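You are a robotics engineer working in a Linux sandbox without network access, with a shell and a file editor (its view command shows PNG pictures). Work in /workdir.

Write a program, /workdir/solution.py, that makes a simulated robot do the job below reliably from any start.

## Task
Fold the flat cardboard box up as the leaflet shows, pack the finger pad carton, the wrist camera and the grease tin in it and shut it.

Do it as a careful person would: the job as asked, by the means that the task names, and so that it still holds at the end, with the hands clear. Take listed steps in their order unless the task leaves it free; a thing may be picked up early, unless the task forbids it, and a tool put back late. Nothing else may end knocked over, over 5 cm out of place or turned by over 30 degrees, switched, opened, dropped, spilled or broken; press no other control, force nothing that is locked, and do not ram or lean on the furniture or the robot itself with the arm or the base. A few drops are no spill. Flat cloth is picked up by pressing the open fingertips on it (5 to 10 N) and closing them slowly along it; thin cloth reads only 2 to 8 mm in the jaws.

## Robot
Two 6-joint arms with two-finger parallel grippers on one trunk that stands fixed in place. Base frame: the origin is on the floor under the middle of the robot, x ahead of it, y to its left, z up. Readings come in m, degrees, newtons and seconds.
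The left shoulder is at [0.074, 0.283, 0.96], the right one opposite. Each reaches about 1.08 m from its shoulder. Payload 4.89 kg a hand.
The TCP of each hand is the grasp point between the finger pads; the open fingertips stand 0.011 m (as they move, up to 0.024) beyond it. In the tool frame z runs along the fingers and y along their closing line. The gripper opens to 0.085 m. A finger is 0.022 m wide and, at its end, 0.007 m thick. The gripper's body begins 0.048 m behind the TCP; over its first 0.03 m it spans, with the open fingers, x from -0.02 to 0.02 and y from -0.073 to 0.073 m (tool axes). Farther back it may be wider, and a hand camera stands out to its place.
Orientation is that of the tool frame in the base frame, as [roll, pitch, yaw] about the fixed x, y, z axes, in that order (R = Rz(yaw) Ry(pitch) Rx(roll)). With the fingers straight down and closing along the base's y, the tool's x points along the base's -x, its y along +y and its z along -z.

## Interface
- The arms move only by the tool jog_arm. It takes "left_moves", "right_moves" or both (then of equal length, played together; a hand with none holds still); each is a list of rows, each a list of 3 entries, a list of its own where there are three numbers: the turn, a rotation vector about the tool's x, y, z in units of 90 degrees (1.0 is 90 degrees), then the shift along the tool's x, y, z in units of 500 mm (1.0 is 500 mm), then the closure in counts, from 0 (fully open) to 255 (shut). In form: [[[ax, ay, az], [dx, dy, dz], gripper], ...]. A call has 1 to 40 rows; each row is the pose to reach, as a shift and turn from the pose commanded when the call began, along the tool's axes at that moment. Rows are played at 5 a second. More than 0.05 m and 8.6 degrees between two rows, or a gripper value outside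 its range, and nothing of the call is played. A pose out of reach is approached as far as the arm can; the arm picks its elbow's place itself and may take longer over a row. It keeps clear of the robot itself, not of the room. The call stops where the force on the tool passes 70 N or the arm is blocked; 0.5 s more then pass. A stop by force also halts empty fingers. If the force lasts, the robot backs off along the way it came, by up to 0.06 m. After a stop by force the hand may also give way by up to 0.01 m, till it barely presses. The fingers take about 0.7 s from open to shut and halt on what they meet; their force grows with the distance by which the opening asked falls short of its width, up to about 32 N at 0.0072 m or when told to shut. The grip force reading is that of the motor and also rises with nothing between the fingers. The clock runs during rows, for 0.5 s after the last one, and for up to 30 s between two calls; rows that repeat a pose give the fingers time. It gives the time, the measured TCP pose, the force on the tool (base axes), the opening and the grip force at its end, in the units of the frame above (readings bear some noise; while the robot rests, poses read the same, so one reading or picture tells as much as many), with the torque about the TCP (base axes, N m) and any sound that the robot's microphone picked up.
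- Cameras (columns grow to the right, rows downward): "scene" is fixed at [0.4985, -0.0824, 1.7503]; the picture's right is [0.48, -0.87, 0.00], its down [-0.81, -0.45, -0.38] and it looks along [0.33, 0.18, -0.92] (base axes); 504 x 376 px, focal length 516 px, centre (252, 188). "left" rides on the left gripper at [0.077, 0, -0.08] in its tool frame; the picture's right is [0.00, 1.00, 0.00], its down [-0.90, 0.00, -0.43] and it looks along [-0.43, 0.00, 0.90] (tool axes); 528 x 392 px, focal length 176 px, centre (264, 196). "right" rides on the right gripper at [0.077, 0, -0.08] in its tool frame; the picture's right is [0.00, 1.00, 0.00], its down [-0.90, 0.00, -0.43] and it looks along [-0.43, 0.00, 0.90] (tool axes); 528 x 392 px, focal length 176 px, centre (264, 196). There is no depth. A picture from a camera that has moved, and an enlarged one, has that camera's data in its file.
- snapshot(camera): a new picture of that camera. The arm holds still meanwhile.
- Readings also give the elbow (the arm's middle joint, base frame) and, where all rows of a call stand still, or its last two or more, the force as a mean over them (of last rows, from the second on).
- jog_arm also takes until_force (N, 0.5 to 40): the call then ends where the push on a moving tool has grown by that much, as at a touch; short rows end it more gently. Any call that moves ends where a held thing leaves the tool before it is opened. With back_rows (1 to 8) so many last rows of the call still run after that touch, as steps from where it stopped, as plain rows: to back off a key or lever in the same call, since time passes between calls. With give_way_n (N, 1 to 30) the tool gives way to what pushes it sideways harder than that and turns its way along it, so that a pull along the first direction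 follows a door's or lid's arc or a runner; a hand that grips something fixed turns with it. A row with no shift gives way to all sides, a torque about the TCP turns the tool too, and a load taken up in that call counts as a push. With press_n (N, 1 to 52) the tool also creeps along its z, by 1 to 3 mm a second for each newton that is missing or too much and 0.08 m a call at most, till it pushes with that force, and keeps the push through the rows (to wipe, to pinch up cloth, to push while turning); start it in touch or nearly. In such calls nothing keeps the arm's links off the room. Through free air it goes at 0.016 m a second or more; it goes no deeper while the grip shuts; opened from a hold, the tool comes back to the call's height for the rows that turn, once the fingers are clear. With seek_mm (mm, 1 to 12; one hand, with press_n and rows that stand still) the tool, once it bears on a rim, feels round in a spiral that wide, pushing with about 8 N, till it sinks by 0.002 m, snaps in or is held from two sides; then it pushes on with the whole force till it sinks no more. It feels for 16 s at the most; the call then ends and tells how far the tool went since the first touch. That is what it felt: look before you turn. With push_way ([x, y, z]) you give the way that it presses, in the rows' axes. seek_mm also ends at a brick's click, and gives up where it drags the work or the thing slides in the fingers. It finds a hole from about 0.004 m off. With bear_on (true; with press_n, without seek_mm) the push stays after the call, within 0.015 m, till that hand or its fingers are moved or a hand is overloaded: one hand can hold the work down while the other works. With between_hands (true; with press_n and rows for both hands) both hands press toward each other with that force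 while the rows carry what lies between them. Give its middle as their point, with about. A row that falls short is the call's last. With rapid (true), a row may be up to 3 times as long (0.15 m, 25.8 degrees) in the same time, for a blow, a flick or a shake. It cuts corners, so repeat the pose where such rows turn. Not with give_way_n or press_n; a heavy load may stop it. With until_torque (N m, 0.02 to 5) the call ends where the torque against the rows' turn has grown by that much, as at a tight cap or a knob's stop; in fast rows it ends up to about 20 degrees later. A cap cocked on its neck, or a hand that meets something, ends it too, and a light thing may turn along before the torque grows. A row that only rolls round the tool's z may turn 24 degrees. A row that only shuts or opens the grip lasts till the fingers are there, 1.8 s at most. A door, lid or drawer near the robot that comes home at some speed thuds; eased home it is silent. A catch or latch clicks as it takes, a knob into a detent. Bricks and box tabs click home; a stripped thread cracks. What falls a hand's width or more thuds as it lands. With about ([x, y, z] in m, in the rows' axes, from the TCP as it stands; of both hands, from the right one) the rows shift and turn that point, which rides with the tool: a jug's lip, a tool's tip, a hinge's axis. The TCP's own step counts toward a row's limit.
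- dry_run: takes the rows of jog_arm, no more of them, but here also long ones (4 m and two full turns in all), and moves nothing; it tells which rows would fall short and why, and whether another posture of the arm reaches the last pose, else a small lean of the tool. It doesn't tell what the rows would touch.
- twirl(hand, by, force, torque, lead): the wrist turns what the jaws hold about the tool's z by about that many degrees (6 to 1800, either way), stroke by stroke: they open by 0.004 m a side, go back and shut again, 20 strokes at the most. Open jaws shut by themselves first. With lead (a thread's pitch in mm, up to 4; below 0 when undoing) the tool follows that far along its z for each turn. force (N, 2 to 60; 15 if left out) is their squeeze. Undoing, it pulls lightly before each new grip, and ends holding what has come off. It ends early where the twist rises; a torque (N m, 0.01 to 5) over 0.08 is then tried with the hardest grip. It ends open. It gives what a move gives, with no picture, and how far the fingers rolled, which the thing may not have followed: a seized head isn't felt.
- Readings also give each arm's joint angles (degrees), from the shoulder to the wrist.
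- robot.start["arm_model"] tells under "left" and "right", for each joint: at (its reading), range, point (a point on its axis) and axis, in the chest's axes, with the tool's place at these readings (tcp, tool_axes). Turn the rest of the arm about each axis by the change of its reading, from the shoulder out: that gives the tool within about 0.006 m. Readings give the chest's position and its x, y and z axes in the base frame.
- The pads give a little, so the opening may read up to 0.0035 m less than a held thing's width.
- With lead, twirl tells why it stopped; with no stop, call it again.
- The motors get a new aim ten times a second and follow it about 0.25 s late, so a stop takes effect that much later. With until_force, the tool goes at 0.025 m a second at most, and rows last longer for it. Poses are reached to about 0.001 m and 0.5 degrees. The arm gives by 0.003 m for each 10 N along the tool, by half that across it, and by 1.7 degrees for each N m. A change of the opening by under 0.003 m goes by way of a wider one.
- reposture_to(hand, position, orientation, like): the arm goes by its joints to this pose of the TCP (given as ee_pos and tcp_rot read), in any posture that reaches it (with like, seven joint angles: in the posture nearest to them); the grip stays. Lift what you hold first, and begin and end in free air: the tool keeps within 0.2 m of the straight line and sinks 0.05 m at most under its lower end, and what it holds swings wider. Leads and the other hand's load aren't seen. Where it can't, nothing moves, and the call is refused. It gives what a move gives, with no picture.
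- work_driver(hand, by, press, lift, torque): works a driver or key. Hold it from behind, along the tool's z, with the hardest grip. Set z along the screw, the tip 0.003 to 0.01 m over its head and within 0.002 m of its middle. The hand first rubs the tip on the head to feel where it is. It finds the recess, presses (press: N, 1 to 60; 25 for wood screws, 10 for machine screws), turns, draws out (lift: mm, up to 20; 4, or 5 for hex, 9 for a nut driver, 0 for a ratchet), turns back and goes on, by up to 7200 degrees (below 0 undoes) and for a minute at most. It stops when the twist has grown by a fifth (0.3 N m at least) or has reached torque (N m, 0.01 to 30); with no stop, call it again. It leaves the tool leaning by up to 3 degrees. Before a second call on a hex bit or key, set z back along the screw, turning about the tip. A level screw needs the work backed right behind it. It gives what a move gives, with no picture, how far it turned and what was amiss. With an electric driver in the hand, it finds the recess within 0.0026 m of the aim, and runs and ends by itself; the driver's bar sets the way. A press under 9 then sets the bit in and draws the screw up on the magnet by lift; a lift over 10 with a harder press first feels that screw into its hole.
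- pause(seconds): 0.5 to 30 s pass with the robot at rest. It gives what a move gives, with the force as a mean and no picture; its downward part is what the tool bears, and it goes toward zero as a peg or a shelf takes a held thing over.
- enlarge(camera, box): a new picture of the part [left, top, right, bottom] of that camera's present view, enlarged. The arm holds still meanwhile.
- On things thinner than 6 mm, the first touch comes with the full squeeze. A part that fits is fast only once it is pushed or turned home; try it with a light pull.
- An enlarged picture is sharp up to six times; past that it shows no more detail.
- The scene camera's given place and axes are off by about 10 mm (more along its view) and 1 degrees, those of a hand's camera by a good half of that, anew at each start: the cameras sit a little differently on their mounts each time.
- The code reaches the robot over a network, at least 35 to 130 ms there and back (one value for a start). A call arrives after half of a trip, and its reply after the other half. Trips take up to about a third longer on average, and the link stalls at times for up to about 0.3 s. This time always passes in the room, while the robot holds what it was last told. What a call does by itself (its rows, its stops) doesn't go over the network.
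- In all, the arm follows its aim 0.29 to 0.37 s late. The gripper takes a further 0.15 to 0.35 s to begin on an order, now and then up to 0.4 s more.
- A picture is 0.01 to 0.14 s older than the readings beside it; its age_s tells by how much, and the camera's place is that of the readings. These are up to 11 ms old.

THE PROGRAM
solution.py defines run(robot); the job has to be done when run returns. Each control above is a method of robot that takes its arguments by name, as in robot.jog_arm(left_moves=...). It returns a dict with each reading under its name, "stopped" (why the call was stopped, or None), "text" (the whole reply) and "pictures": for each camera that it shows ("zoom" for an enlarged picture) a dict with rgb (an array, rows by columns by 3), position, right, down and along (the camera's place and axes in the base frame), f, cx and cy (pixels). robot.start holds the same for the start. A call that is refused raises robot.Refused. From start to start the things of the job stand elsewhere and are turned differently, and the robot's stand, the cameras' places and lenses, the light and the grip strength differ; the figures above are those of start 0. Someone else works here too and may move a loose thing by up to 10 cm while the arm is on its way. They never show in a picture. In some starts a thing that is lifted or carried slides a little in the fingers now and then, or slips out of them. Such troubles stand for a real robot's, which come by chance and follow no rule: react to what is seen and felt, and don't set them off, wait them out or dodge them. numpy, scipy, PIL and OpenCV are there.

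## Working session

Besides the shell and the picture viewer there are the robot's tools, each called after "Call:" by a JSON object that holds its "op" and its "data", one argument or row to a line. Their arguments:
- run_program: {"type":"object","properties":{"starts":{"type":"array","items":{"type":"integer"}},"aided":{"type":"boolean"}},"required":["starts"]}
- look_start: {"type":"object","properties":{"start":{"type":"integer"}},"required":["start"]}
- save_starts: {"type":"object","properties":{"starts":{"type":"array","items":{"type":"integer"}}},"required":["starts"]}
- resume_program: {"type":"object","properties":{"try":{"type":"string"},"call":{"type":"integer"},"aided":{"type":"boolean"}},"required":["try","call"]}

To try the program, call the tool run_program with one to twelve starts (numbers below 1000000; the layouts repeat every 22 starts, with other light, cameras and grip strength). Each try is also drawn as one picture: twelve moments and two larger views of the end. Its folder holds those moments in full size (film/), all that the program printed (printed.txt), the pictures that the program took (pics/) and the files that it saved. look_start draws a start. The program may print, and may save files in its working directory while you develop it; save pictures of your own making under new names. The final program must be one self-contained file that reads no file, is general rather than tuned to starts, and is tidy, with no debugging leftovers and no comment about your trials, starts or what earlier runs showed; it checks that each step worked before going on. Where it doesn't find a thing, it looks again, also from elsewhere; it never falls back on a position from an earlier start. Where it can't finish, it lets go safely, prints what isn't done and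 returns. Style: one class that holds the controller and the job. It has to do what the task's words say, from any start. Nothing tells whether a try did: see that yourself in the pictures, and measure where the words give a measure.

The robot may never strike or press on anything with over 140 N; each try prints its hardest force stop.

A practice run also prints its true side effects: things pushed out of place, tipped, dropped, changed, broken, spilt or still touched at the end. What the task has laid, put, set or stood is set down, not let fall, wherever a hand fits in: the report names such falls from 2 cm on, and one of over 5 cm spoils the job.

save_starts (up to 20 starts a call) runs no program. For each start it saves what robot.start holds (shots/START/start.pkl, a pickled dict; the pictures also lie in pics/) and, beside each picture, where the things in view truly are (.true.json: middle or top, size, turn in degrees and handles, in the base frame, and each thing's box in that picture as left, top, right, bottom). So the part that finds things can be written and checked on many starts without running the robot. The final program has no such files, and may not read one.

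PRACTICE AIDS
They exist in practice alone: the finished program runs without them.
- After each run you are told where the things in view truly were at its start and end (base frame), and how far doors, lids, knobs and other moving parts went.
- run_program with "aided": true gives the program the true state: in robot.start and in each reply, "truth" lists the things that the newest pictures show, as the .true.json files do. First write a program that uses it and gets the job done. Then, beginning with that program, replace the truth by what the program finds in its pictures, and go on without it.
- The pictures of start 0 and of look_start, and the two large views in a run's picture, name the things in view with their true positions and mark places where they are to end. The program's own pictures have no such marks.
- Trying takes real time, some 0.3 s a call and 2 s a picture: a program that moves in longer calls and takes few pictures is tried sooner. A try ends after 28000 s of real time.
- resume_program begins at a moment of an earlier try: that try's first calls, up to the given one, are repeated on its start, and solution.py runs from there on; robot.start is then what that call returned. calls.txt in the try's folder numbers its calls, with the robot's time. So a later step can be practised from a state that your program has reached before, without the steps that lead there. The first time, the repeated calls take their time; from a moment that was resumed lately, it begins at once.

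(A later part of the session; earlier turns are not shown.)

```bash
cd /workdir && cat src/40_job.py
```

```text
    # ------------------------------------------------------------ folding

    @staticmethod
    def holds(point, away, *states):
        """Poses for holding the box down at a point, leaning `away`, clear of the card in all its `states`."""
        points = np.concatenate([panel_points(bends) for bends in states])
        leans = [(lean, turn(Z, angle) @ away) for lean in (15, 28) for angle in (0, 45, -45, 90, -90)]
        return clear_of(points, [tip(np.append(point, CARD), tool(turn(Z, angle) @ way, lean, way))
                                 for angle in (0, 90, -90) for lean, way in leans])

    def is_bent(self, name, least):
        return self.bends.get(name, 0) >= least

    def expect(self, bends):
        """Notes where creases that are being worked should come to rest; the next look measures them."""
        self.bends.update(bends)
        self.worked = [name for name in bends if not self.is_locked(name)]

    def crease_step(self, name, before, along, hold_at, farthest, rests):
        """Lifts a flat panel by its edge and bends it to `farthest`, from where the card springs back to `rests`."""
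        _, hinge, outward, corners = PANELS[name]
        length = ((corners - hinge) @ outward).max()
        holds = self.holds(hold_at, -outward, before, {**before, name: 90}, {**before, name: farthest})
        ways = []
        for side in (outward, -outward):
            edge = Edge(hinge + along, outward, length, tool(side))
            sweep = sweep_path(edge, farthest)
            keys = [at_edge(edge, 0.013), sweep[len(sweep) // 4], sweep[len(sweep) // 2 + 3]]
            ways += [(partial(self.crease, hand, hold, edge, sweep, name, rests),
                      [phase(hand, keys, hold, backed=(*hold_at, 0))])
                     for hold in holds for hand in HANDS]
        return Step(f'folding the {name}', ways, partial(self.is_bent, name, rests[name] - 20))

    def crease(self, hand, hold, edge, sweep, name, rests):
        self.hold(OTHER[hand], hold, 40)
        if self.is_bent(name, 15):
            self.hover(hand, sweep[0], 0)
        else:
            self.lift_edge(hand, edge, name, 56)
        self.expect(rests)
        self.follow(hand, sweep)

    def lift_edge(self, hand, edge, name, angle):
        """Pushes a fingertip against the edge of a flat panel, and carries it up by friction."""
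        self.hover(hand, at_edge(edge, 0.008), 0.035)
        self.follow(hand, [at_edge(edge, 0.008, height=0.005)] * 2)
        height, bite = 0.0006, 0.005  # if the finger does not feel the table, it may still have to pass over its edge
        if self.follow(hand, [at_edge(edge, 0.008, height=-0.0015)], 0.002, until_force=3):
            height = self.tcp(hand)[2, 3] - finger_reach(0) - TABLE - 0.0006
            if height > 0.0012:
                raise RuntimeError('the finger came down on the card')
        else:
            self.follow(hand, [at_edge(edge, 0.01, height=0.003), at_edge(edge, 0.008, height=height)])
        self.expect({name: 0.4 * angle})
        self.follow(hand, [at_edge(edge, -bite, height=height)], 0.003)
        lack = 10 - self.force(hand) @ edge.outward
        if lack > 1.5:
            bite += min(lack / 2700, 0.004)
            self.follow(hand, [at_edge(edge, -bite, height=height)], 0.003)
        arc = [at_edge(edge, -bite, a, height) for a in range(2, angle + 1, 2)]
        self.follow(hand, arc[:28])
        caught = self.force(hand) @ edge.outward > 2.5
        self.follow(hand, arc[28:] + [at_edge(edge, 0.013, height=(edge.length - bite) * np.sin(np.radians(angle)))], 0.008)
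        if not caught:
            raise RuntimeError('the edge slipped off the finger')

    def ear_step(self, side, end, before):
        """Turns an ear in, round the end of its upright side."""
        name, sx, sy = f'{side} {end} ear', SIDES[side], ENDS[end]
        holds = self.holds((0, -sy * 0.05), -sy * Y, before, {**before, name: 150})
        ways = []
        for lean, camera in itertools.product((10, 20), (sy * Y, sx * X, -sx * X, -sy * Y)):
            path = ear_path(sx, sy, tool(camera, lean, sy * Y))
            ways += [(partial(self.fold_ear, hand, hold, path, name), [phase(hand, path[:37:12], hold)])
                     for hold in holds for hand in HANDS]
        return Step(f'folding the {name}', ways, partial(self.is_bent, name, 52))

    def fold_ear(self, hand, hold, path, name):
        self.hold(OTHER[hand], hold, 25)
        self.hover(hand, path[0], 0.06)
        if self.follow(hand, path[:1], 0.01, until_force=5):
            raise RuntimeError('the finger came down on the ear')
        side = PANELS[name][0]
        self.expect({side: self.bends[side], name: 83})
        self.follow(hand, path[1:], 0.02)

    def square_step(self, side, before):
        """Pushes a side upright again that has leant out while its ears were turned in."""
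        name, outward = f'{side} side', SIDES[side] * X
        ways = []
        for way, camera in itertools.product((-Y, Y), (outward, -outward)):
            path = [tip(outward * x + 0.035 * (way + Z), tool(camera, 12, way), lead=-outward) for x in (0.128, 0.091, 0.125)]
            ways += [(partial(self.square, hand, hold, path, name), [phase(hand, path[:2], hold)])
                     for hold in self.holds((-0.02 * outward - 0.01 * way)[:2], -unit(outward + way), before) for hand in HANDS]
        title = f'squaring the {name}'
        return Step(title, ways, lambda: self.is_bent(name, 79 - 2 * self.tries[title]))

    def square(self, hand, hold, path, name):
        self.hold(OTHER[hand], hold, 30)
        self.hover(hand, path[0], 0.04)
        self.expect({name: 82})
        self.follow(hand, path, 0.005)

    def front_step(self, before):
        """Raises the front wall, rolls its inner half over the ears and presses its tabs into the floor's slots."""
        holds = self.holds((0, 0.04), Y, before)
        ways = []
        for sx, camera in itertools.product((-1, 1), (-Y, Y)):
            edge = Edge(-0.143 * Y + CARD / 2 * Z, -Y, 0.0535, tool(camera))
            stretched, _, pinching = paths = roll_paths(sx)
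            keys = [at_edge(edge, 0.013), shifted(stretched[0], 0.05 * Z), stretched[0], stretched[30], stretched[-7], pinching[-1]]
            pinch = tip((sx * 0.05, -0.0833, 0.02), tool(sx * X, 12, sx * X), 0.011)
            lean_to = unit(15 * Y - 12 * sx * X)
            for lean, press_camera in itertools.product((19, 28), (Y, -sx * X)):
                press = tip((-sx * 0.045, -0.081, WALL), tool(press_camera, lean, lean_to))
                ways += [(partial(self.roll_front, hand, hold, edge, paths, pinch, press),
                          [phase(hand, keys, hold), phase(OTHER[hand], [press], pinch)])
                         for hold in holds for hand in HANDS]
        return Step('rolling the front wall', ways, partial(self.is_locked, 'front wall'))

    def roll_front(self, hand, hold, edge, paths, pinch, press):
        stretched, curled, pinching = paths
        roll = curled if self.is_bent('front wall', 35) and self.is_bent('inner wall', 50) else stretched
        self.hold(OTHER[hand], hold, 35)
        if not (self.is_bent('front wall', 15) or self.is_bent('inner wall', 20)):
            self.lift_edge(hand, edge, 'inner wall', 75)
        self.hover(hand, roll[0], 0)
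        self.expect({'front wall': 52, 'inner wall': 67, 'wall top': 30})
        self.follow(hand, roll, 0.015)
        for waypoint in pinching:
            self.follow(hand, [waypoint] * 3)
        self.follow(hand, [(pinching[-1][0], 0.03), (pinch[0], 0.03)])
        self.seat_tabs(hand, press)

    def seat_tabs(self, hand, press):
        """One hand pinches the rolled wall, ever more tightly, while the other presses on its top till the tabs click."""
        other, self.heard = OTHER[hand], ''
        self.grip(hand, 0.009)
        self.move(other, [(pose(0.075 * Z) @ self.aim[other], 0.0)], 0.02)
        self.travel(other, *self.placed([shifted(press, 0.018 * Z)]))
        for width, forces in ((0.009, (20, 32)), (0.0055, (30, 46)), (0.0, (35, 52))):
            if self.heard.count('click') < 2:
                self.grip(hand, width)
                if self.follow(other, [shifted(press, -0.006 * Z)], 0.002, until_force=5):
                    for force in forces:
                        self.press(other, force)
                self.follow(other, [shifted(press, 0.016 * Z)])
        self.grip(hand, 0.03)
        if 'click' not in self.heard:
            raise RuntimeError('the tabs did not click into their slots')
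        self.expect(TRAY)

    def raise_step(self, before):
        """Takes the lid by its flap and swings it up, which creases the back wall."""
        holds = self.holds((0, -0.03), -Y, before)
        ways = []
        for camera in (X, -X):
            path = raise_path(camera)
            ways += [(partial(self.raise_lid, hand, hold, path), [phase(hand, [path[k] for k in (0, 6, 22, 38)], hold)])
                     for hold in holds for hand in HANDS]
        return Step('raising the lid', ways, lambda: self.lid_angle() > 20)

    def lid_angle(self):
        """How far the lid's end stands raised, seen from the foot of the back wall."""
        _, y, z = carry(panel_frames(self.bends)['lid'], [PANELS['flap'][1]])[0] - PANELS['back wall'][1]
        return np.degrees(np.arctan2(z, y))

    def raise_lid(self, hand, hold, path):
        self.hold(OTHER[hand], hold, 30)
        self.hover(hand, path[0], 0.05)
        self.follow(hand, path[:7] + path[6:7] * 4, 0.015)
        if self.reading[f'{hand}_grip_force'] < 5 or self.reading[f'{hand}_opening'] > 0.012:
            self.grip(hand, 0.05)
            raise RuntimeError('the flap is not between the fingers')
        self.expect({'back wall': 24, 'lid': 12, 'flap': 48})
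        self.follow(hand, path[7:], 0.02)
        self.grip(hand, 0.05)
        self.move(hand, [(self.aim[hand] @ pose(-0.06 * Z), 0.05)], 0.02)

    # ------------------------------------------------------------ packing

    def pack_step(self, name):
        hand = min(HANDS, key=lambda hand: np.linalg.norm(ARM_BASE[hand] - self.whereabouts(name)))
        keys = [[tip(0.03 * way + 0.005 * Z, tool(side), 0.05) for way in (X, -X, Y, -Y)] for side in (-X, Y, -Y, X)]
        ways = [(partial(self.pack, name), [phase(hand, waypoints)]) for waypoints in keys] * TRIES
        return Step(f'packing the {name}', ways, lambda: name in self.packed)

    def whereabouts(self, name):
        """Where a thing lies or, if that isn't known, the part of the table beyond the box's front."""
        place = self.things.get(name)
        return carry(lying(self.place), [-0.35 * Y])[0] if place is None else lying(place)[:3, 3]

    def hunt(self, name):
        """Looks for a thing from above several parts of the table, till it is found."""
        first = self.whereabouts(name)
        along = unit(self.table[1] - self.table[0])
        for target in (first, first - 0.2 * along, first + 0.15 * along, first - 0.4 * along):
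            hand = min(HANDS, key=lambda hand: np.linalg.norm(ARM_BASE[hand] - target))
            if self.viewpoint(hand, target, 0.33, (0, 15, 30), lambda rotations: -rotations[:, 2, 2]):
                place, quality = self.search_thing([self.photograph(hand), self.photograph('scene')], name, target[:2], 0.3)
                self.stand_back(hand)
                if quality > 0.45:
                    self.things[name] = place
                    return
        raise RuntimeError(f'the {name} is not to be found')

    def plan_carry(self, name):
        """How to take a thing to the box or, if the hand must lean far to reach it, first to a nearer spot.

        None if no hand can grip it where it lies."""
        (length, width, _), _ = THINGS[name]
        frame, box = lying(self.things[name]), panel_points(self.bends, 0.008)
        around = carry(np.linalg.inv(frame) @ lying(self.place), box)
        self.map_room(without=name)
        options = []
        for hand, heading, lean in itertools.product(HANDS, range(0, 360, 15 if length == width else 90), range(-48, 41, 8)):
            span, across = (length, width) if heading % 180 else (width, length)
            grasp = grasp_pose(swing(X, Y, heading), lean, span), min(span + 0.024, WIDE)
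            poses = frame @ np.array([grasp[0], grasp[0] @ pose(-0.07 * Z), pose(0.085 * Z) @ grasp[0]])
            margin = self.margin(hand, poses, grasp[1])[0].min()
            if margin > -0.004 and (margin := min(margin, hand_gap(around, grasp, 0), 0.008)) > -0.006:
                options.append((100 * margin - abs(lean) / 100 - 8 * (span - width), hand, grasp, lean, span, across))
        options.sort(key=lambda option: -option[0])
        for direct in (True, False):
            for _, hand, grasp, lean, span, across in [option for option in options if abs(option[3]) <= 24 or not direct][:8]:
                drop = self.plan_drop(hand, lean, span, across, box) if direct else self.plan_fetch(hand, grasp, name)
                if drop is not None and self.route(hand, pose(0.02 * Z) @ frame @ grasp[0],
                                                   pose(0.08 * Z) @ lying(self.place) @ drop, span, CARRY_HEIGHTS):
                    return Carry(hand, *grasp, span, drop, direct)
        return None

    def plan_drop(self, hand, lean, span, across, box):
        """The TCP's pose for setting a thing down on a free spot of the floor, as far into a corner as the fingers fit."""
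        taken = [lattice(*np.linspace(low, high, 7).T, [0.012, 0.022]) for low, high in self.packed.values()]
        obstacles = np.concatenate([box[box[:, 2] > 0.01]] + taken)
        best, best_score = None, -np.inf
        for side in (X, -X, Y, -Y):
            half = (abs(side) * across + abs(np.cross(side, Z)) * span)[:2] / 2
            for spot in lattice(np.arange(-0.048, 0.049, 0.008), np.arange(-0.044, 0.053, 0.008)):
                low, high = spot - half, spot + half
                if abs(spot).sum() + 0.03 < best_score or (low < FLOOR_ROOM[0]).any() or (high > FLOOR_ROOM[1]).any() or any(
                        np.maximum(low - other[1], other[0] - high).max() < 0.008 for other in self.packed.values()):
                    continue
                drop = pose(np.append(spot, CARD)) @ grasp_pose(side, lean, span)
                room = hand_gap(obstacles, (drop, span + 0.009), 0)
                margin = self.margin(hand, lying(self.place) @ np.array([drop, pose(0.085 * Z) @ drop]), span)[0].min()
                score = abs(spot).sum() + 10 * min(room, 0.001) + min(margin, 0.02)
                if room > -0.004 and margin > 0.004 and score > best_score:
                    best, best_score = drop, score
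        return best

    def plan_fetch(self, hand, grasp, name):
        """The TCP's pose, in the box's frame, for setting a thing down on the nearest free spot in easy reach."""
        shifts = lattice(np.arange(-0.5, 0.5, 0.02), np.arange(-0.5, 0.5, 0.02), [0, -30, 30])
        frames = lying(self.things[name] + shifts[np.argsort(np.linalg.norm(shifts * (1, 1, 0.001), axis=1))][1:])
        spots, box = frames[:, :3, 3], carry(lying(self.place), panel_points(self.bends, 0.03))
        frames = frames[(np.linalg.norm((spots - ARM_BASE[hand])[:, :2], axis=1) < 0.84) & (inset(self.table, spots) > 0.06)
                        & (self.room_at(spots) > 0.07) & (np.linalg.norm(spots[:, None] - box, axis=-1).min(1) > 0.08)]
        for frame in frames:
            if self.free_margin(hand, np.array([frame @ grasp[0], pose(0.085 * Z) @ frame @ grasp[0]]), grasp[1]).min() > 0.004:
                return np.linalg.inv(lying(self.place)) @ frame @ grasp[0]
        return None

    def plan_drag(self, name):
        """A hand, its waypoint on a thing's top, and a clear shift that brings the thing nearer and into the open."""
        length, width, height = THINGS[name][0]
        frame, box = lying(self.things[name]), carry(lying(self.place), panel_points(self.bends, 0.02))
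        outline = carry(frame, lattice(np.linspace(-0.5, 0.5, 5) * length, np.linspace(-0.5, 0.5, 4) * width, [0.005]))
        shifts = np.array([swing(X, Y, angle) * far for angle in range(0, 360, 15) for far in (0.04, 0.07, 0.1, 0.14, 0.18)])
        swept = outline + shifts[:, None, None] * np.linspace(0.2, 1, 9)[:, None, None]
        shifts = shifts[(self.room_at(swept).min((1, 2)) > 0.004) & (inset(self.table, swept).min((1, 2)) > 0.01)
                        & (np.linalg.norm(swept[:, -1, :, None] - box, axis=-1).min((1, 2)) > 0.025)]
        goals = frame[:3, 3] + shifts
        reach = np.min([np.linalg.norm(goals - base, axis=1) for base in ARM_BASE.values()], axis=0)
        ways = [swing(X, Y, angle) for angle in range(0, 360, 15)]
        poses = np.array([tip(frame[:3, 3] + height * Z, tool(turn(Z, angle) @ way, lean, way), lead=-way * lean)[0]
                          for lean in range(0, 57, 8) for way in ways for angle in (90, -90, 135, -135, 0)])
        for shift in shifts[np.argsort(np.maximum(reach, 0.9) - np.minimum(self.room_at(goals), 0.09))[:12]]:
            for hand in HANDS:
                margins = np.min([self.free_margin(hand, pose(offset) @ poses, 0.0)
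                                  for offset in (0.06 * Z, 0 * Z, shift / 2, shift)], axis=0)
                if margins.max() > 0:
                    return hand, (poses[np.argmax(np.minimum(margins, 0.008))], 0.0), shift
        raise RuntimeError(f'no hand can get at the {name}')

    def drag(self, name):
        """Draws a thing that cannot be gripped where it lies to a better spot, with the fingertips on its top."""
        hand, waypoint, shift = self.plan_drag(name)
        self.travel(hand, shifted(waypoint, 0.04 * Z))
        place, quality = self.search_thing([self.photograph(hand)], name, self.things[name][:2], 0.05)
        if quality < 0.3 or np.linalg.norm((place - self.things[name])[:2]) > 0.012:
            raise RuntimeError(f'the {name} is not where it was')
        if not self.move(hand, [shifted(waypoint, -0.012 * Z)], 0.003, until_force=2):
            raise RuntimeError(f'the fingers did not find the {name}')
        start = self.aim[hand]
        self.move(hand, [(start, 0.0)] * 4 + [(pose(shift) @ start, 0.0)], 0.008, press_n=5, push_way=(-start[2, :3]).tolist())
        self.move(hand, [(pose(0.04 * Z) @ self.aim[hand], 0.0)], 0.01)
        self.things[name] = place + shift

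    def pack(self, name):
        """Picks a thing up and sets it down where planned or, if that fails on the way, back where it lay."""
        if (plan := self.approach(name)) is None:
            return self.note_packed(name) or self.drag(name)
        hand = plan.hand
        frame = lying(self.things[name]) @ pose(Z * CARD * self.is_inside(self.things[name])) @ plan.grasp
        self.move(hand, [(frame @ pose(-0.04 * Z), plan.opening)], 0.01)
        if self.move(hand, [(frame, plan.opening)], 0.005, until_force=6):
            raise RuntimeError(f'the fingers came down on the {name}')
        self.grip(hand, 0.0)
        self.check_held(hand, name, plan.opening)
        self.move(hand, [(pose(0.02 * Z) @ frame, 0.0)], 0.008)
        self.check_held(hand, name, plan.opening)
        self.things[name] = None
        try:
            self.travel(hand, *self.placed([(pose(0.08 * Z) @ plan.drop, 0.0)]), held=plan.span)
            self.check_held(hand, name, plan.opening)
            if plan.direct:
                self.look_closely()
            if self.follow(hand, [(pose(0.012 * Z) @ plan.drop, 0.0)], 0.01, until_force=5):
                raise RuntimeError(f'the {name} met something on its way down')
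        except RuntimeError:
            if self.is_holding(hand):
                self.travel(hand, (pose(0.03 * Z) @ frame, 0.0), held=plan.span)
                self.set_down(hand, name, frame)
            raise
        frame = lying(self.place) @ plan.drop
        self.set_down(hand, name, frame)
        place, quality = self.search_thing([self.photograph(hand)], name, frame[:2, 3], 0.03)
        if quality < 0.25:
            raise RuntimeError(f'the {name} does not show where it was set down')
        self.things[name] = place
        self.note_packed(name)

    def note_packed(self, name):
        """Counts a thing as packed, and tells so, if it lies on the box's floor out of the way of the wings and flap."""
        length, width, _ = THINGS[name][0]
        frame = np.linalg.inv(lying(self.place)) @ lying(self.things[name])
        half = abs(frame[:2, :2]) @ (length / 2, width / 2) if length > width else width / 2
        low, high = frame[:2, 3] - half, frame[:2, 3] + half
        if (low > FLOOR_ROOM[0] - 0.007).all() and (high < FLOOR_ROOM[1] + 0.007).all():
            self.packed[name] = low, high
            del self.things[name]
        return name in self.packed

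    def approach(self, name):
        """Takes the open hand over a thing, following it if it was moved. Gives the plan for carrying it, if any."""
        if self.things[name] is None:
            self.hunt(name)
        length, width, _ = THINGS[name][0]
        for _ in range(4):
            if (plan := self.plan_carry(name)) is None:
                return None
            hand, planned = plan.hand, self.things[name]
            if OTHER[hand] in self.astray and self.stand_back(OTHER[hand]):
                self.astray.remove(OTHER[hand])
            self.travel(hand, (lying(planned) @ plan.grasp @ pose(-0.07 * Z), plan.opening))
            place, quality = self.search_thing([self.photograph(hand)], name, planned[:2], 0.13)
            if quality < 0.4:
                self.things[name] = None
                raise RuntimeError(f'the {name} is not where it was')
            place[2] = planned[2] + ((place[2] - planned[2] + 90) % 180 - 90) * (length > width)
            self.things[name] = place
            if np.abs((place - planned) / (0.012, 0.012, 12)).max() < 1:
                return plan
        raise RuntimeError(f'the {name} does not stay where it is')

    def set_down(self, hand, name, frame):
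        """Lowers what a hand holds till it bears, near the TCP pose `frame`, lets go and rises."""
        self.move(hand, [(pose(-0.004 * Z) @ frame, 0.0)], 0.002, until_force=3)
        self.check_held(hand, name, 0.03)
        self.grip(hand, self.reading[f'{hand}_opening'] + 0.01)
        self.move(hand, [(pose(0.085 * Z) @ self.aim[hand], self.width[hand])], 0.015)
        self.grip(hand, WIDE)

    def is_inside(self, place):
        return inset(PANELS['floor'][3], carry(np.linalg.inv(lying(self.place)), [lying(place)[:3, 3]]))[0] > 0.015

    def is_holding(self, hand):
        return self.width[hand] == 0 and self.reading[f'{hand}_opening'] > 0.012

    def check_held(self, hand, name, width):
        if not self.is_holding(hand):
            self.grip(hand, width)
            raise RuntimeError(f'the {name} is not between the fingers')

    # ------------------------------------------------------------ shutting

    def shut_step(self):
        """One hand swings the lid over and backs the box; the other tucks the flap in and presses the lid home."""
        ways = []
        for first_lean, front_camera, camera, lean in itertools.product((25, 16), (-Y, -X, X), (X, -X), (35, 45)):
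            swinging, bring_over, lower = shut_paths(camera, first_lean)
            hold = tip((0, -0.083, WALL), tool(front_camera, lean, -Y))
            tuck = partial(tip, rotation=tool(front_camera, 15, -Y), lead=Y)
            ways += [(partial(self.shut, hand, hold, tuck, swinging, bring_over, lower),
                      [phase(hand, [swinging(angle) for angle in (28, 55, 95)] + bring_over[13::12], hold)] +
                      [phase(OTHER[hand], [tuck((0, -0.13, 0.05)), tuck((0, -0.055, 0.06))], back) for back in lower[::15]])
                     for hand in HANDS]
        return Step('shutting the lid', ways, self.is_shut)

    def shut(self, hand, hold, tuck, swinging, bring_over, lower):
        other, first = OTHER[hand], min(self.lid_angle() - 1, 93)
        behind = shifted(swinging(first), 0.022 * Y - 0.008 * Z)
        self.hold(other, hold, 10)
        self.hover(hand, behind, 0.09)
        self.expect({'back wall': 55, 'lid': 50, 'flap': 55})
        if self.follow(hand, [behind], 0.02, until_force=5):
            raise RuntimeError('the hand came down on the lid')
        self.follow(hand, [swinging(angle) for angle in np.arange(first, 96, 2.5)] + bring_over, 0.02)
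        self.follow(other, [shifted(hold, 0.008 * Z), shifted(hold, 0.01 * Z - 0.02 * Y), tuck((0, -0.135, 0.06))])
        self.follow(hand, lower[:1], 0.003)
        self.follow(other, [tuck((0, -0.115, 0.035))])
        self.follow(other, [tuck((0, -0.089, 0.035))], 0.004)
        self.follow(other, [tuck((0, -0.125, 0.045)), tuck((0, -0.12, 0.1))])
        self.follow(other, [tuck((0, y, z)) for y, z in ((-0.095, 0.088), (-0.086, 0.076), (-0.072, 0.062))], 0.004)
        self.follow(hand, lower[1:])
        self.follow(other, [tuck((0, y, z)) for y, z in ((-0.09, 0.064), (-0.09, 0.1), (-0.055, 0.1))])
        caught = self.follow(other, [tuck((0, -0.058, WALL + 0.003))], 0.003, until_force=20)
        self.move(hand, [(self.aim[hand] @ pose(-0.05 * Z), WIDE)], 0.01)
        if caught:
            raise RuntimeError('the lid does not go down')
        self.bends.update(SHUT)
        self.worked = ['lid']

    def is_shut(self):
        return self.is_bent('lid', 174 - self.bends.get('back wall', 0))

    # ------------------------------------------------------------ the job

    def steps(self):
        """The leaflet's steps, each planned for the shape that the box has by then."""
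        steps, bends = [], {}
        for side, sx in SIDES.items():
            rests = {f'{side} side': 82, f'{side} front ear': -34, f'{side} back ear': -34}
            steps.append(self.crease_step(f'{side} side', bends, 0 * Y, (-sx * 0.035, 0), 172, rests))
            bends = {**bends, **rests}
        for end, side in itertools.product(ENDS, SIDES):
            steps.append(self.ear_step(side, end, bends))
            bends = {**bends, f'{side} {end} ear': 83}
        steps += [self.square_step(side, bends) for side in SIDES] + [self.front_step(bends)]
        bends = {**bends, **TRAY}
        for side, sx in SIDES.items():
            steps.append(self.crease_step(f'{side} wing', bends, 0.237 * Y, (-sx * 0.03, 0.225), 176, {f'{side} wing': 90}))
            bends = {**bends, f'{side} wing': 90}
        steps.append(self.crease_step('flap', bends, 0 * X, (0, 0.21), 116, {'flap': 59}))
        steps.append(self.raise_step({**bends, 'flap': 59}))
        return steps + [self.pack_step(name) for name in THINGS] + [self.shut_step()]

    def attempt(self, steps):
        """Tries the first of the steps, and looks what has come of it."""
        name = steps[0].name
        if self.tries[name] == TRIES:
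            raise RuntimeError(f'{name} fails again and again')
        self.tries[name] += 1
        try:
            self.make_room(steps)()
        except (RuntimeError, self.robot.Refused) as error:
            print(f'{name}: {error}')
        self.look()

    def run(self):
        undone = [Step('folding, packing and shutting the box', [], None)]
        try:
            self.survey()
            steps = self.steps()
            while undone := [step for step in steps if not step.done()]:
                self.attempt(undone)
            print('The box is folded, packed and shut.')
        except (RuntimeError, self.robot.Refused) as error:
            print(f'Stopped: {error}. Not done: ' + ', '.join(step.name for step in undone))
            for hand in self.astray:
                self.lift_clear(hand)


def run(robot):
    BoxPacker(robot).run()
```

```bash
cd /workdir && cat src/05_paths.py src/10_init.py
```

```text
# ---------------------------------------------------------------- the fingers' paths, in the box's frame

# The free edge of a panel: a point of its hinge, the way out, how far out it lies, and the tool's rotation there.
Edge = namedtuple('Edge', 'hinge outward length rotation')


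def at_edge(edge, beyond, angle=0, height=0.0):
    """The fingertip so far beyond a panel's edge, with the panel lifted by `angle`."""
    point = edge.hinge * (1, 1, 0) + (edge.length + beyond) * swing(edge.outward, Z, angle) + height * Z
    return tip(point, edge.rotation, lead=-edge.outward)


def sweep_path(edge, farthest):
    """Gets behind a lifted panel, lays it over to `farthest` and lets it come back."""
    def behind(angle):
        radius = edge.length - 0.011
        point = edge.hinge - CARD / 2 * swing(edge.outward, Z, angle + 90)
        if angle < 90:
            point = point + edge.length * swing(edge.outward, Z, angle) - np.interp(angle, [45, 90], [0.015, 0.011]) * Z
        else:
            point = point + radius * swing(edge.outward, Z, angle)
        return tip(point, edge.rotation, lead=-edge.outward)

    path = [behind(angle) for angle in np.r_[np.linspace(24, farthest, 36), np.linspace(farthest, farthest / 2.3, 12)]]
    return [shifted(path[0], 0.012 * edge.outward)] + path + [shifted(path[-1], 0.015 * edge.outward + 0.02 * Z)]


def ear_path(sx, sy, rotation):
    """Walks a finger round an ear's hinge from outside till the ear lies along its side, and lets it come back."""
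    def behind(angle, distance=0.0):
        along, face = swing(sy * Y, -sx * X, angle), swing(sy * Y, -sx * X, angle + 90)
        distance += CARD / 2 + abs(face @ rotation[:, :2]) @ (0.011, 0.007)
        return tip(np.array([sx * 0.0915, sy * 0.0832, 0.016]) + 0.04 * along - distance * face, rotation)

    return [behind(-50, 0.008)] + [behind(angle) for angle in np.r_[np.linspace(-50, 170, 36), np.linspace(170, 72, 10)]]


def roll_paths(sx):
    """Pushes the front wall up, then opens so that one finger lays the inner wall over, and pinches the two together.

    Gives three paths: the beginning for walls that stretch out, that for walls that curl already, and the pinching."""
    x, camera = sx * 0.05, sx * X

    def pushing(angle):
        point = np.array([x, -0.088, CARD / 2 + 0.003 * np.cos(np.radians(angle))]) + 0.086 * swing(-Y, Z, angle)
        return tip(point, tool(camera, 25 - angle / 9, -Y), lead=Y)

    def laying(angle, width):
        point = np.array([x, -0.0835, 0.055]) + 0.038 * swing(Z, Y, angle) - 0.003 * swing(Z, Y, angle + 90)
        rotation = tool(camera, 15 * ramp(angle, 90, 30), -Y)
        return tip(point - np.sign(rotation[1, 1]) * rotation[:, 1] * (width / 2 + 0.007 * ramp(angle, 100, 80)),
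                   rotation, width)

    def straddling(angle, lean, width):
        rotation = tool(camera, lean, -Y)
        point = np.array([x, -0.0885, CARD / 2]) + 0.042 * swing(-Y, Z, angle)
        return tip(point + np.sign(rotation[1, 1]) * rotation[:, 1] * width / 2, rotation, width)

    stretched = [shifted(pushing(3), -0.025 * Y)] + [pushing(angle) for angle in np.linspace(3, 103, 30)]
    stretched += [laying(30 + k, 0.0055 * k) for k in range(9)] + [laying(angle, 0.044) for angle in np.linspace(40, 100, 20)]
    curled = [shifted(straddling(35, 35, 0.08), 0.004 * Z - 0.012 * Y)]
    curled += [straddling(angle, 35, 0.08) for angle in np.linspace(35, 90, 14)]
    curled += [straddling(90, 35, width) for width in np.linspace(0.074, 0.05, 5)] + [straddling(90, 20, 0.046)]
    laid = [laying(angle, 0.044) for angle in np.linspace(103, 130, 10)]
    pinching = [tip((x, -0.0885 + max(width, 0.0095) / 2, z), tool(camera), width)
                for width, z in ((0.036, 0.025), (0.028, 0.021), (0.02, 0.018), (0.014, 0.018), (0.008, 0.018))]
    return stretched + laid, curled + laid, pinching


def raise_path(camera):
    """Closes on the standing flap, swings its hinge round the back wall's foot past upright, and comes half back."""
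    def holding(angle):
        rotation = tool(camera, np.interp(angle, [0, 30, 100], [0, 10, 30]), -Y)
        hinge = PANELS['back wall'][1] + np.interp(angle, [0, 20, 100], [0.216, 0.213, 0.212]) * swing(Y, Z, angle)
        return tip(hinge - 0.016 * rotation[:, 2], rotation, CARD)[0], 0.0

    closing = [tip((0, 0.318 - 0.0155 * t, 0.021), tool(camera), 0.05 - 0.047 * t) for t in np.arange(6) / 6]
    return closing + [holding(angle) for angle in np.r_[np.linspace(0.5, 102, 33), np.linspace(102, 55, 12)]]


def shut_paths(camera, first_lean):
    """The lid hand's three paths: swinging the lid upright (by its angle); spreading, so that one finger brings the lid over while
    the other stands behind the back wall; and tipping about that finger, so that the first lowers the lid."""
    def front_finger(point, lean, width=0.0):
        return tip(point, tool(camera, lean, Y), width, lead=-Y)

    def swinging(angle):
        lean = np.interp(angle, [30, 55], [first_lean, 25])
        overlap = 0.03 * swing(Z, Y, lean) * (1, ramp(angle, 95, 65), 1)
        return front_finger(0.0865 * Y + 0.214 * swing(Y, Z, angle) - overlap, lean)

    def on_lid(opening, radius, lean, width):
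        point = np.array([0, 0.0865, 0.0547]) + radius * swing(-Y, Z, opening) + CARD / 2 * swing(Z, Y, opening)
        return front_finger(point, lean, width)

    def backing(lean):
        rotation = tool(camera, lean, Y)
        return tip(np.array([0, 0.0885, 0.04]) - np.sign(rotation[1, 1]) * rotation[:, 1] * 0.0425, rotation, 0.085)

    spreading = [on_lid(86 - 6 * t, 0.125 - 0.051 * t, 25, 0.085 * t) for t in np.linspace(0, 1, 14)]
    pushing = [on_lid(a, np.interp(a, [45, 80], [0.08, 0.074]), np.interp(a, [36, 80], [35, 25]), 0.085) for a in np.linspace(80, 36, 24)]
    return swinging, spreading + pushing, [backing(a) for a in np.linspace(35, 20, 16)]


def grasp_pose(camera_side, lean, span):
    """The TCP's pose for gripping a low thing `span` wide that lies at the origin."""
    rotation = tool(camera_side, lean, camera_side)
    low = 0.003 + 0.011 * abs(np.sin(np.radians(lean)))
    return tip(0.011 * Z + rotation[:, 2] * (0.011 - low) / np.cos(np.radians(lean)), rotation, span)[0]


# A way to carry a thing: the hand, its TCP's pose in the thing's frame, the jaws' opening before and in the grip,
# the TCP's last pose in the box's frame, and whether that is in the box.
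Carry = namedtuple('Carry', 'hand grasp opening span drop direct')

# A step of the job: its ways, the best first, and a call that tells whether it is done. A way is (act, phases):
# the call that does it, and for each of its phases the waypoints of each hand, in the box's frame.
Step = namedtuple('Step', 'name ways done')


def phase(hand, waypoints, hold=None, **needs):
    """One hand comes down to its waypoints and rises from them, while the other stays at `hold`.

    A point given as `backed` must have the table under it."""
    above = [shifted(waypoint, Z * max(FREE_HEIGHTS[0] - waypoint[0][2, 3], 0)) for waypoint in (waypoints[0], waypoints[-1])]
    return {hand: list(waypoints) + above, OTHER[hand]: [hold] if hold else [], **needs}


class BoxPacker:
    """The controller of both arms and the job. A step that cannot go on raises RuntimeError."""

    def __init__(self, robot):
        self.robot = robot
        self.reading = robot.start
        self.aim = {hand: self.tcp(hand) for hand in HANDS}
        self.width = {hand: WIDE for hand in HANDS}
        self.astray = list(HANDS)                # the hands that do not stand back, the last one moved first
        self.tries = Counter()                   # how often each step was begun
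        self.heard = ''                          # the sounds picked up
        self.mounts = {camera: np.zeros(6) for camera in ('scene',) + HANDS}
        self.views = []                          # the newest pictures of the whole work place
        self.place = None                        # the box's x, y and yaw
        self.bends = {}                          # the angle at which each bent crease rests
        self.worked = []                         # the creases that were bent since the last look
        self.things = dict.fromkeys(THINGS)      # where the things lie that are still to pack
        self.packed = {}                         # the corners of what the others cover of the box's floor
        self.table = None                        # the corners of the table top
        self.easel = np.zeros(GRID.shape[:2])    # the height of the leaflet's easel over each cell
        self.clutter = np.zeros(GRID.shape[:2])  # the height of all else that stands on the table
        self.room = None                         # the distance to the nearest obstacle, by level and cell

    # ------------------------------------------------------------ moving

    def tcp(self, hand):
        rotation = Rotation.from_euler('xyz', self.reading[f'{hand}_tcp_rot'], degrees=True)
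        return pose(self.reading[f'{hand}_ee_pos'], rotation.as_matrix())

    def body(self, hand):
        return arm_body(hand, self.tcp(hand), self.reading[f'{hand}_opening'])[:2]

    def force(self, hand):
        """The force on a hand, in the box's frame."""
        return np.array(self.reading[f'{hand}_ft_force']) @ lying(self.place)[:3, :3]

    def placed(self, waypoints):
        """Waypoints of the box's frame in the base frame."""
        return [(lying(self.place) @ frame, width) for frame, width in waypoints]

    def move(self, hand, waypoints, step=0.04, **options):
        """Plays waypoints (TCP pose, opening) in rows of at most `step`. Tells whether a touch ended them."""
        rows, last = [], self.aim[hand]
        for frame, width in waypoints:
            rows += [(between, width) for between in glide(last, frame, step)]
            last = frame
        self.astray = [hand] + [other for other in self.astray if other != hand]
        while rows:
            played, rows, moves = rows[:40], rows[40:], []
            for frame, width in played:
                change = np.linalg.inv(self.aim[hand]) @ frame
                moves.append([(Rotation.from_matrix(change[:3, :3]).as_rotvec(degrees=True) / 90).tolist(),
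                              (change[:3, 3] / 0.5).tolist(), float(255 * np.clip(1 - width / WIDE, 0, 1))])
            self.reading = self.robot.jog_arm(**{f'{hand}_moves': moves}, **options)
            self.heard += ''.join(re.findall('heard:.*', self.reading['text']))
            self.aim[hand], self.width[hand] = played[-1]
            stop = self.reading['stopped'] or ''
            if stop or options or np.linalg.norm(self.reading[f'{hand}_ft_force']) < 2:
                self.aim[hand] = self.tcp(hand)
            if 'as much as was asked' in stop:
                return True
            if 'left the tool' in stop:
                row = re.search(r'row (\d+)', stop)
                return self.move(hand, played[min(int(row[1]), len(played)) - 1 if row else -1:] + rows, step, **options)
            if stop:
                raise RuntimeError(stop)
        return False

    def follow(self, hand, waypoints, step=0.01, **options):
        return self.move(hand, self.placed(waypoints), step, **options)

    def grip(self, hand, width):
        self.move(hand, [(self.aim[hand], width)] * 3)

    def press(self, hand, force, shift=np.zeros(3)):
        """Presses straight down, and keeps it up while the other hand works."""
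        frame = pose(shift) @ self.aim[hand]
        self.move(hand, [(frame, self.width[hand])] * 7, press_n=force, bear_on=True, push_way=(-frame[2, :3]).tolist())

    def hover(self, hand, waypoint, height):
        """Goes to a height over a waypoint of the box, and makes sure that the box is still there."""
        self.travel(hand, *self.placed([shifted(waypoint, height * Z)]))
        self.look_closely()

    def touch(self, hand, waypoint):
        """Sets the fingertips on the box."""
        self.hover(hand, waypoint, 0.07)
        self.follow(hand, [shifted(waypoint, 0.009 * Z)], 0.015)
        if not self.follow(hand, [shifted(waypoint, -0.006 * Z)], 0.002, until_force=4):
            raise RuntimeError('the fingers do not feel the box')

    def hold(self, hand, waypoint, force):
        """Holds the box down, without pushing it sideways."""
        self.touch(hand, waypoint)
        self.press(hand, force)
        sideways = np.multiply(self.reading[f'{hand}_ft_force'], (1, 1, 0))
        if np.linalg.norm(sideways) > 4:
            self.press(hand, force, 0.0002 * sideways)

    def margin(self, hand, poses, width):
        """For TCP poses: the least distance to an obstacle or to the limits of reach, and the arm's balls."""
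        centres, radii, slack = arm_body(hand, poses, width)
        over_table = (centres[..., 2] - radii)[..., 6:].min(-1) - TABLE
        return np.minimum.reduce([slack, (self.room_at(centres) - radii).min(-1), over_table + 0.005]), (centres, radii)

    def free_margin(self, hand, poses, width, airborne=True):
        """The margin with the other arm where it is now and, for the `airborne` poses, with the box as well."""
        margin, balls = self.margin(hand, poses, width)
        box = carry(lying(self.place), panel_points(self.bends, 0.03))
        from_box = np.where(airborne, gap(*balls, box, np.full(len(box), 0.015)), 1)
        return np.minimum.reduce([margin, gap(*balls, *self.body(OTHER[hand])), from_box])

    def route(self, hand, start, goal, width=0.0, heights=FREE_HEIGHTS, least=-0.004):
        """A way from one pose to another (up, across and down) with a margin of at `least` so much, or None."""
        base = ARM_BASE[hand]
        ends = np.array([start, goal])
        inward = unit((base - ends[:, :3, 3]) * (1, 1, 0))
        rolls = np.degrees(np.arctan2(np.cross(inward, ends[:, :3, 0])[:, 2], (inward * ends[:, :3, 0]).sum(1)))
        centre = 12 * np.sign(base[1])  # the middle of the last joint's range
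        roll = ((rolls - centre + 180) % 360 - 180 + centre).mean()
        inward = unit(inward.sum(0))
        radius = np.linalg.norm((base - ends[:, :3, 3])[:, :2], axis=1).mean()
        best, best_score = None, -np.inf
        for pull, aside, height in itertools.product((None, 0, 0.12, -0.1, 0.25), (0, 15, -15), heights):
            if pull is None and aside:
                continue
            over = [pose(Z * np.clip(TABLE + height - end[2, 3], 0, 0.26)) @ end for end in ends]
            if pull is not None:
                way = turn(Z, aside) @ inward
                middle = (base - way * (radius - pull)) * (1, 1, 0) + Z * max(TABLE + height, min(ends[:, 2, 3]))
                over.insert(1, pose(middle, tool(turn(Z, roll) @ way, 15 * (radius - pull > 0.7), way)))
            corners = [start] + over + [goal]
            legs = [glide(a, b, 0.025) for a, b in zip(corners, corners[1:])]
            airborne = np.repeat([False] + [True] * (len(legs) - 2) + [False], [len(leg) for leg in legs])
            margins = self.free_margin(hand, np.array([start] + sum(legs, [])), width, np.append(False, airborne))
            from_ends = np.minimum(np.arange(len(margins)), np.arange(len(margins))[::-1])
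            at_ends = min(margins[0], margins[-1])
            score = (margins - np.minimum(0.012, at_ends + 0.002 * from_ends)).min()
            if score > best_score and margins.min() > min(least, at_ends - 0.006):
                best, best_score = corners[1:], score
            if score > -0.003:
                break
        return best

    def travel(self, hand, waypoint, held=0.0):
        """Goes to a waypoint through free air, and makes sure of being there."""
        goal, width = waypoint
        start = self.aim[hand]
        route = self.route(hand, start, goal, max(width, self.width[hand], held), CARRY_HEIGHTS if held else FREE_HEIGHTS)
        if route is None:
            raise RuntimeError(f'the {hand} hand has no clear way')
        self.move(hand, [(route[0], self.width[hand])] + [(frame, width) for frame in route[1:-1]])
        self.move(hand, [waypoint] * 2, 0.02)
        self.move(hand, [waypoint])
        miss = np.linalg.inv(goal) @ self.tcp(hand) - np.eye(4)
        if np.linalg.norm(miss[:3, 3]) > 0.004 or np.abs(miss[:3, :3]).max() > 0.04:
            self.move(hand, [(frame, width) for frame in route[-2::-1] + [start]])
            raise RuntimeError(f'the {hand} hand did not get where it should')

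    def lift_clear(self, hand):
        """Takes a hand that is down at the work straight up, or back along its fingers if there is more room so."""
        start = self.aim[hand]
        rise = TABLE + 0.12 - start[2, 3]
        if rise > 0.01:
            goals = np.array([pose(way * rise / way[2]) @ start for way in (Z, -start[:3, 2])])
            margins = np.minimum(self.free_margin(hand, goals, self.width[hand], False), 0.005)
            self.move(hand, [(goals[np.argmax(margins)], self.width[hand])], 0.02)
```

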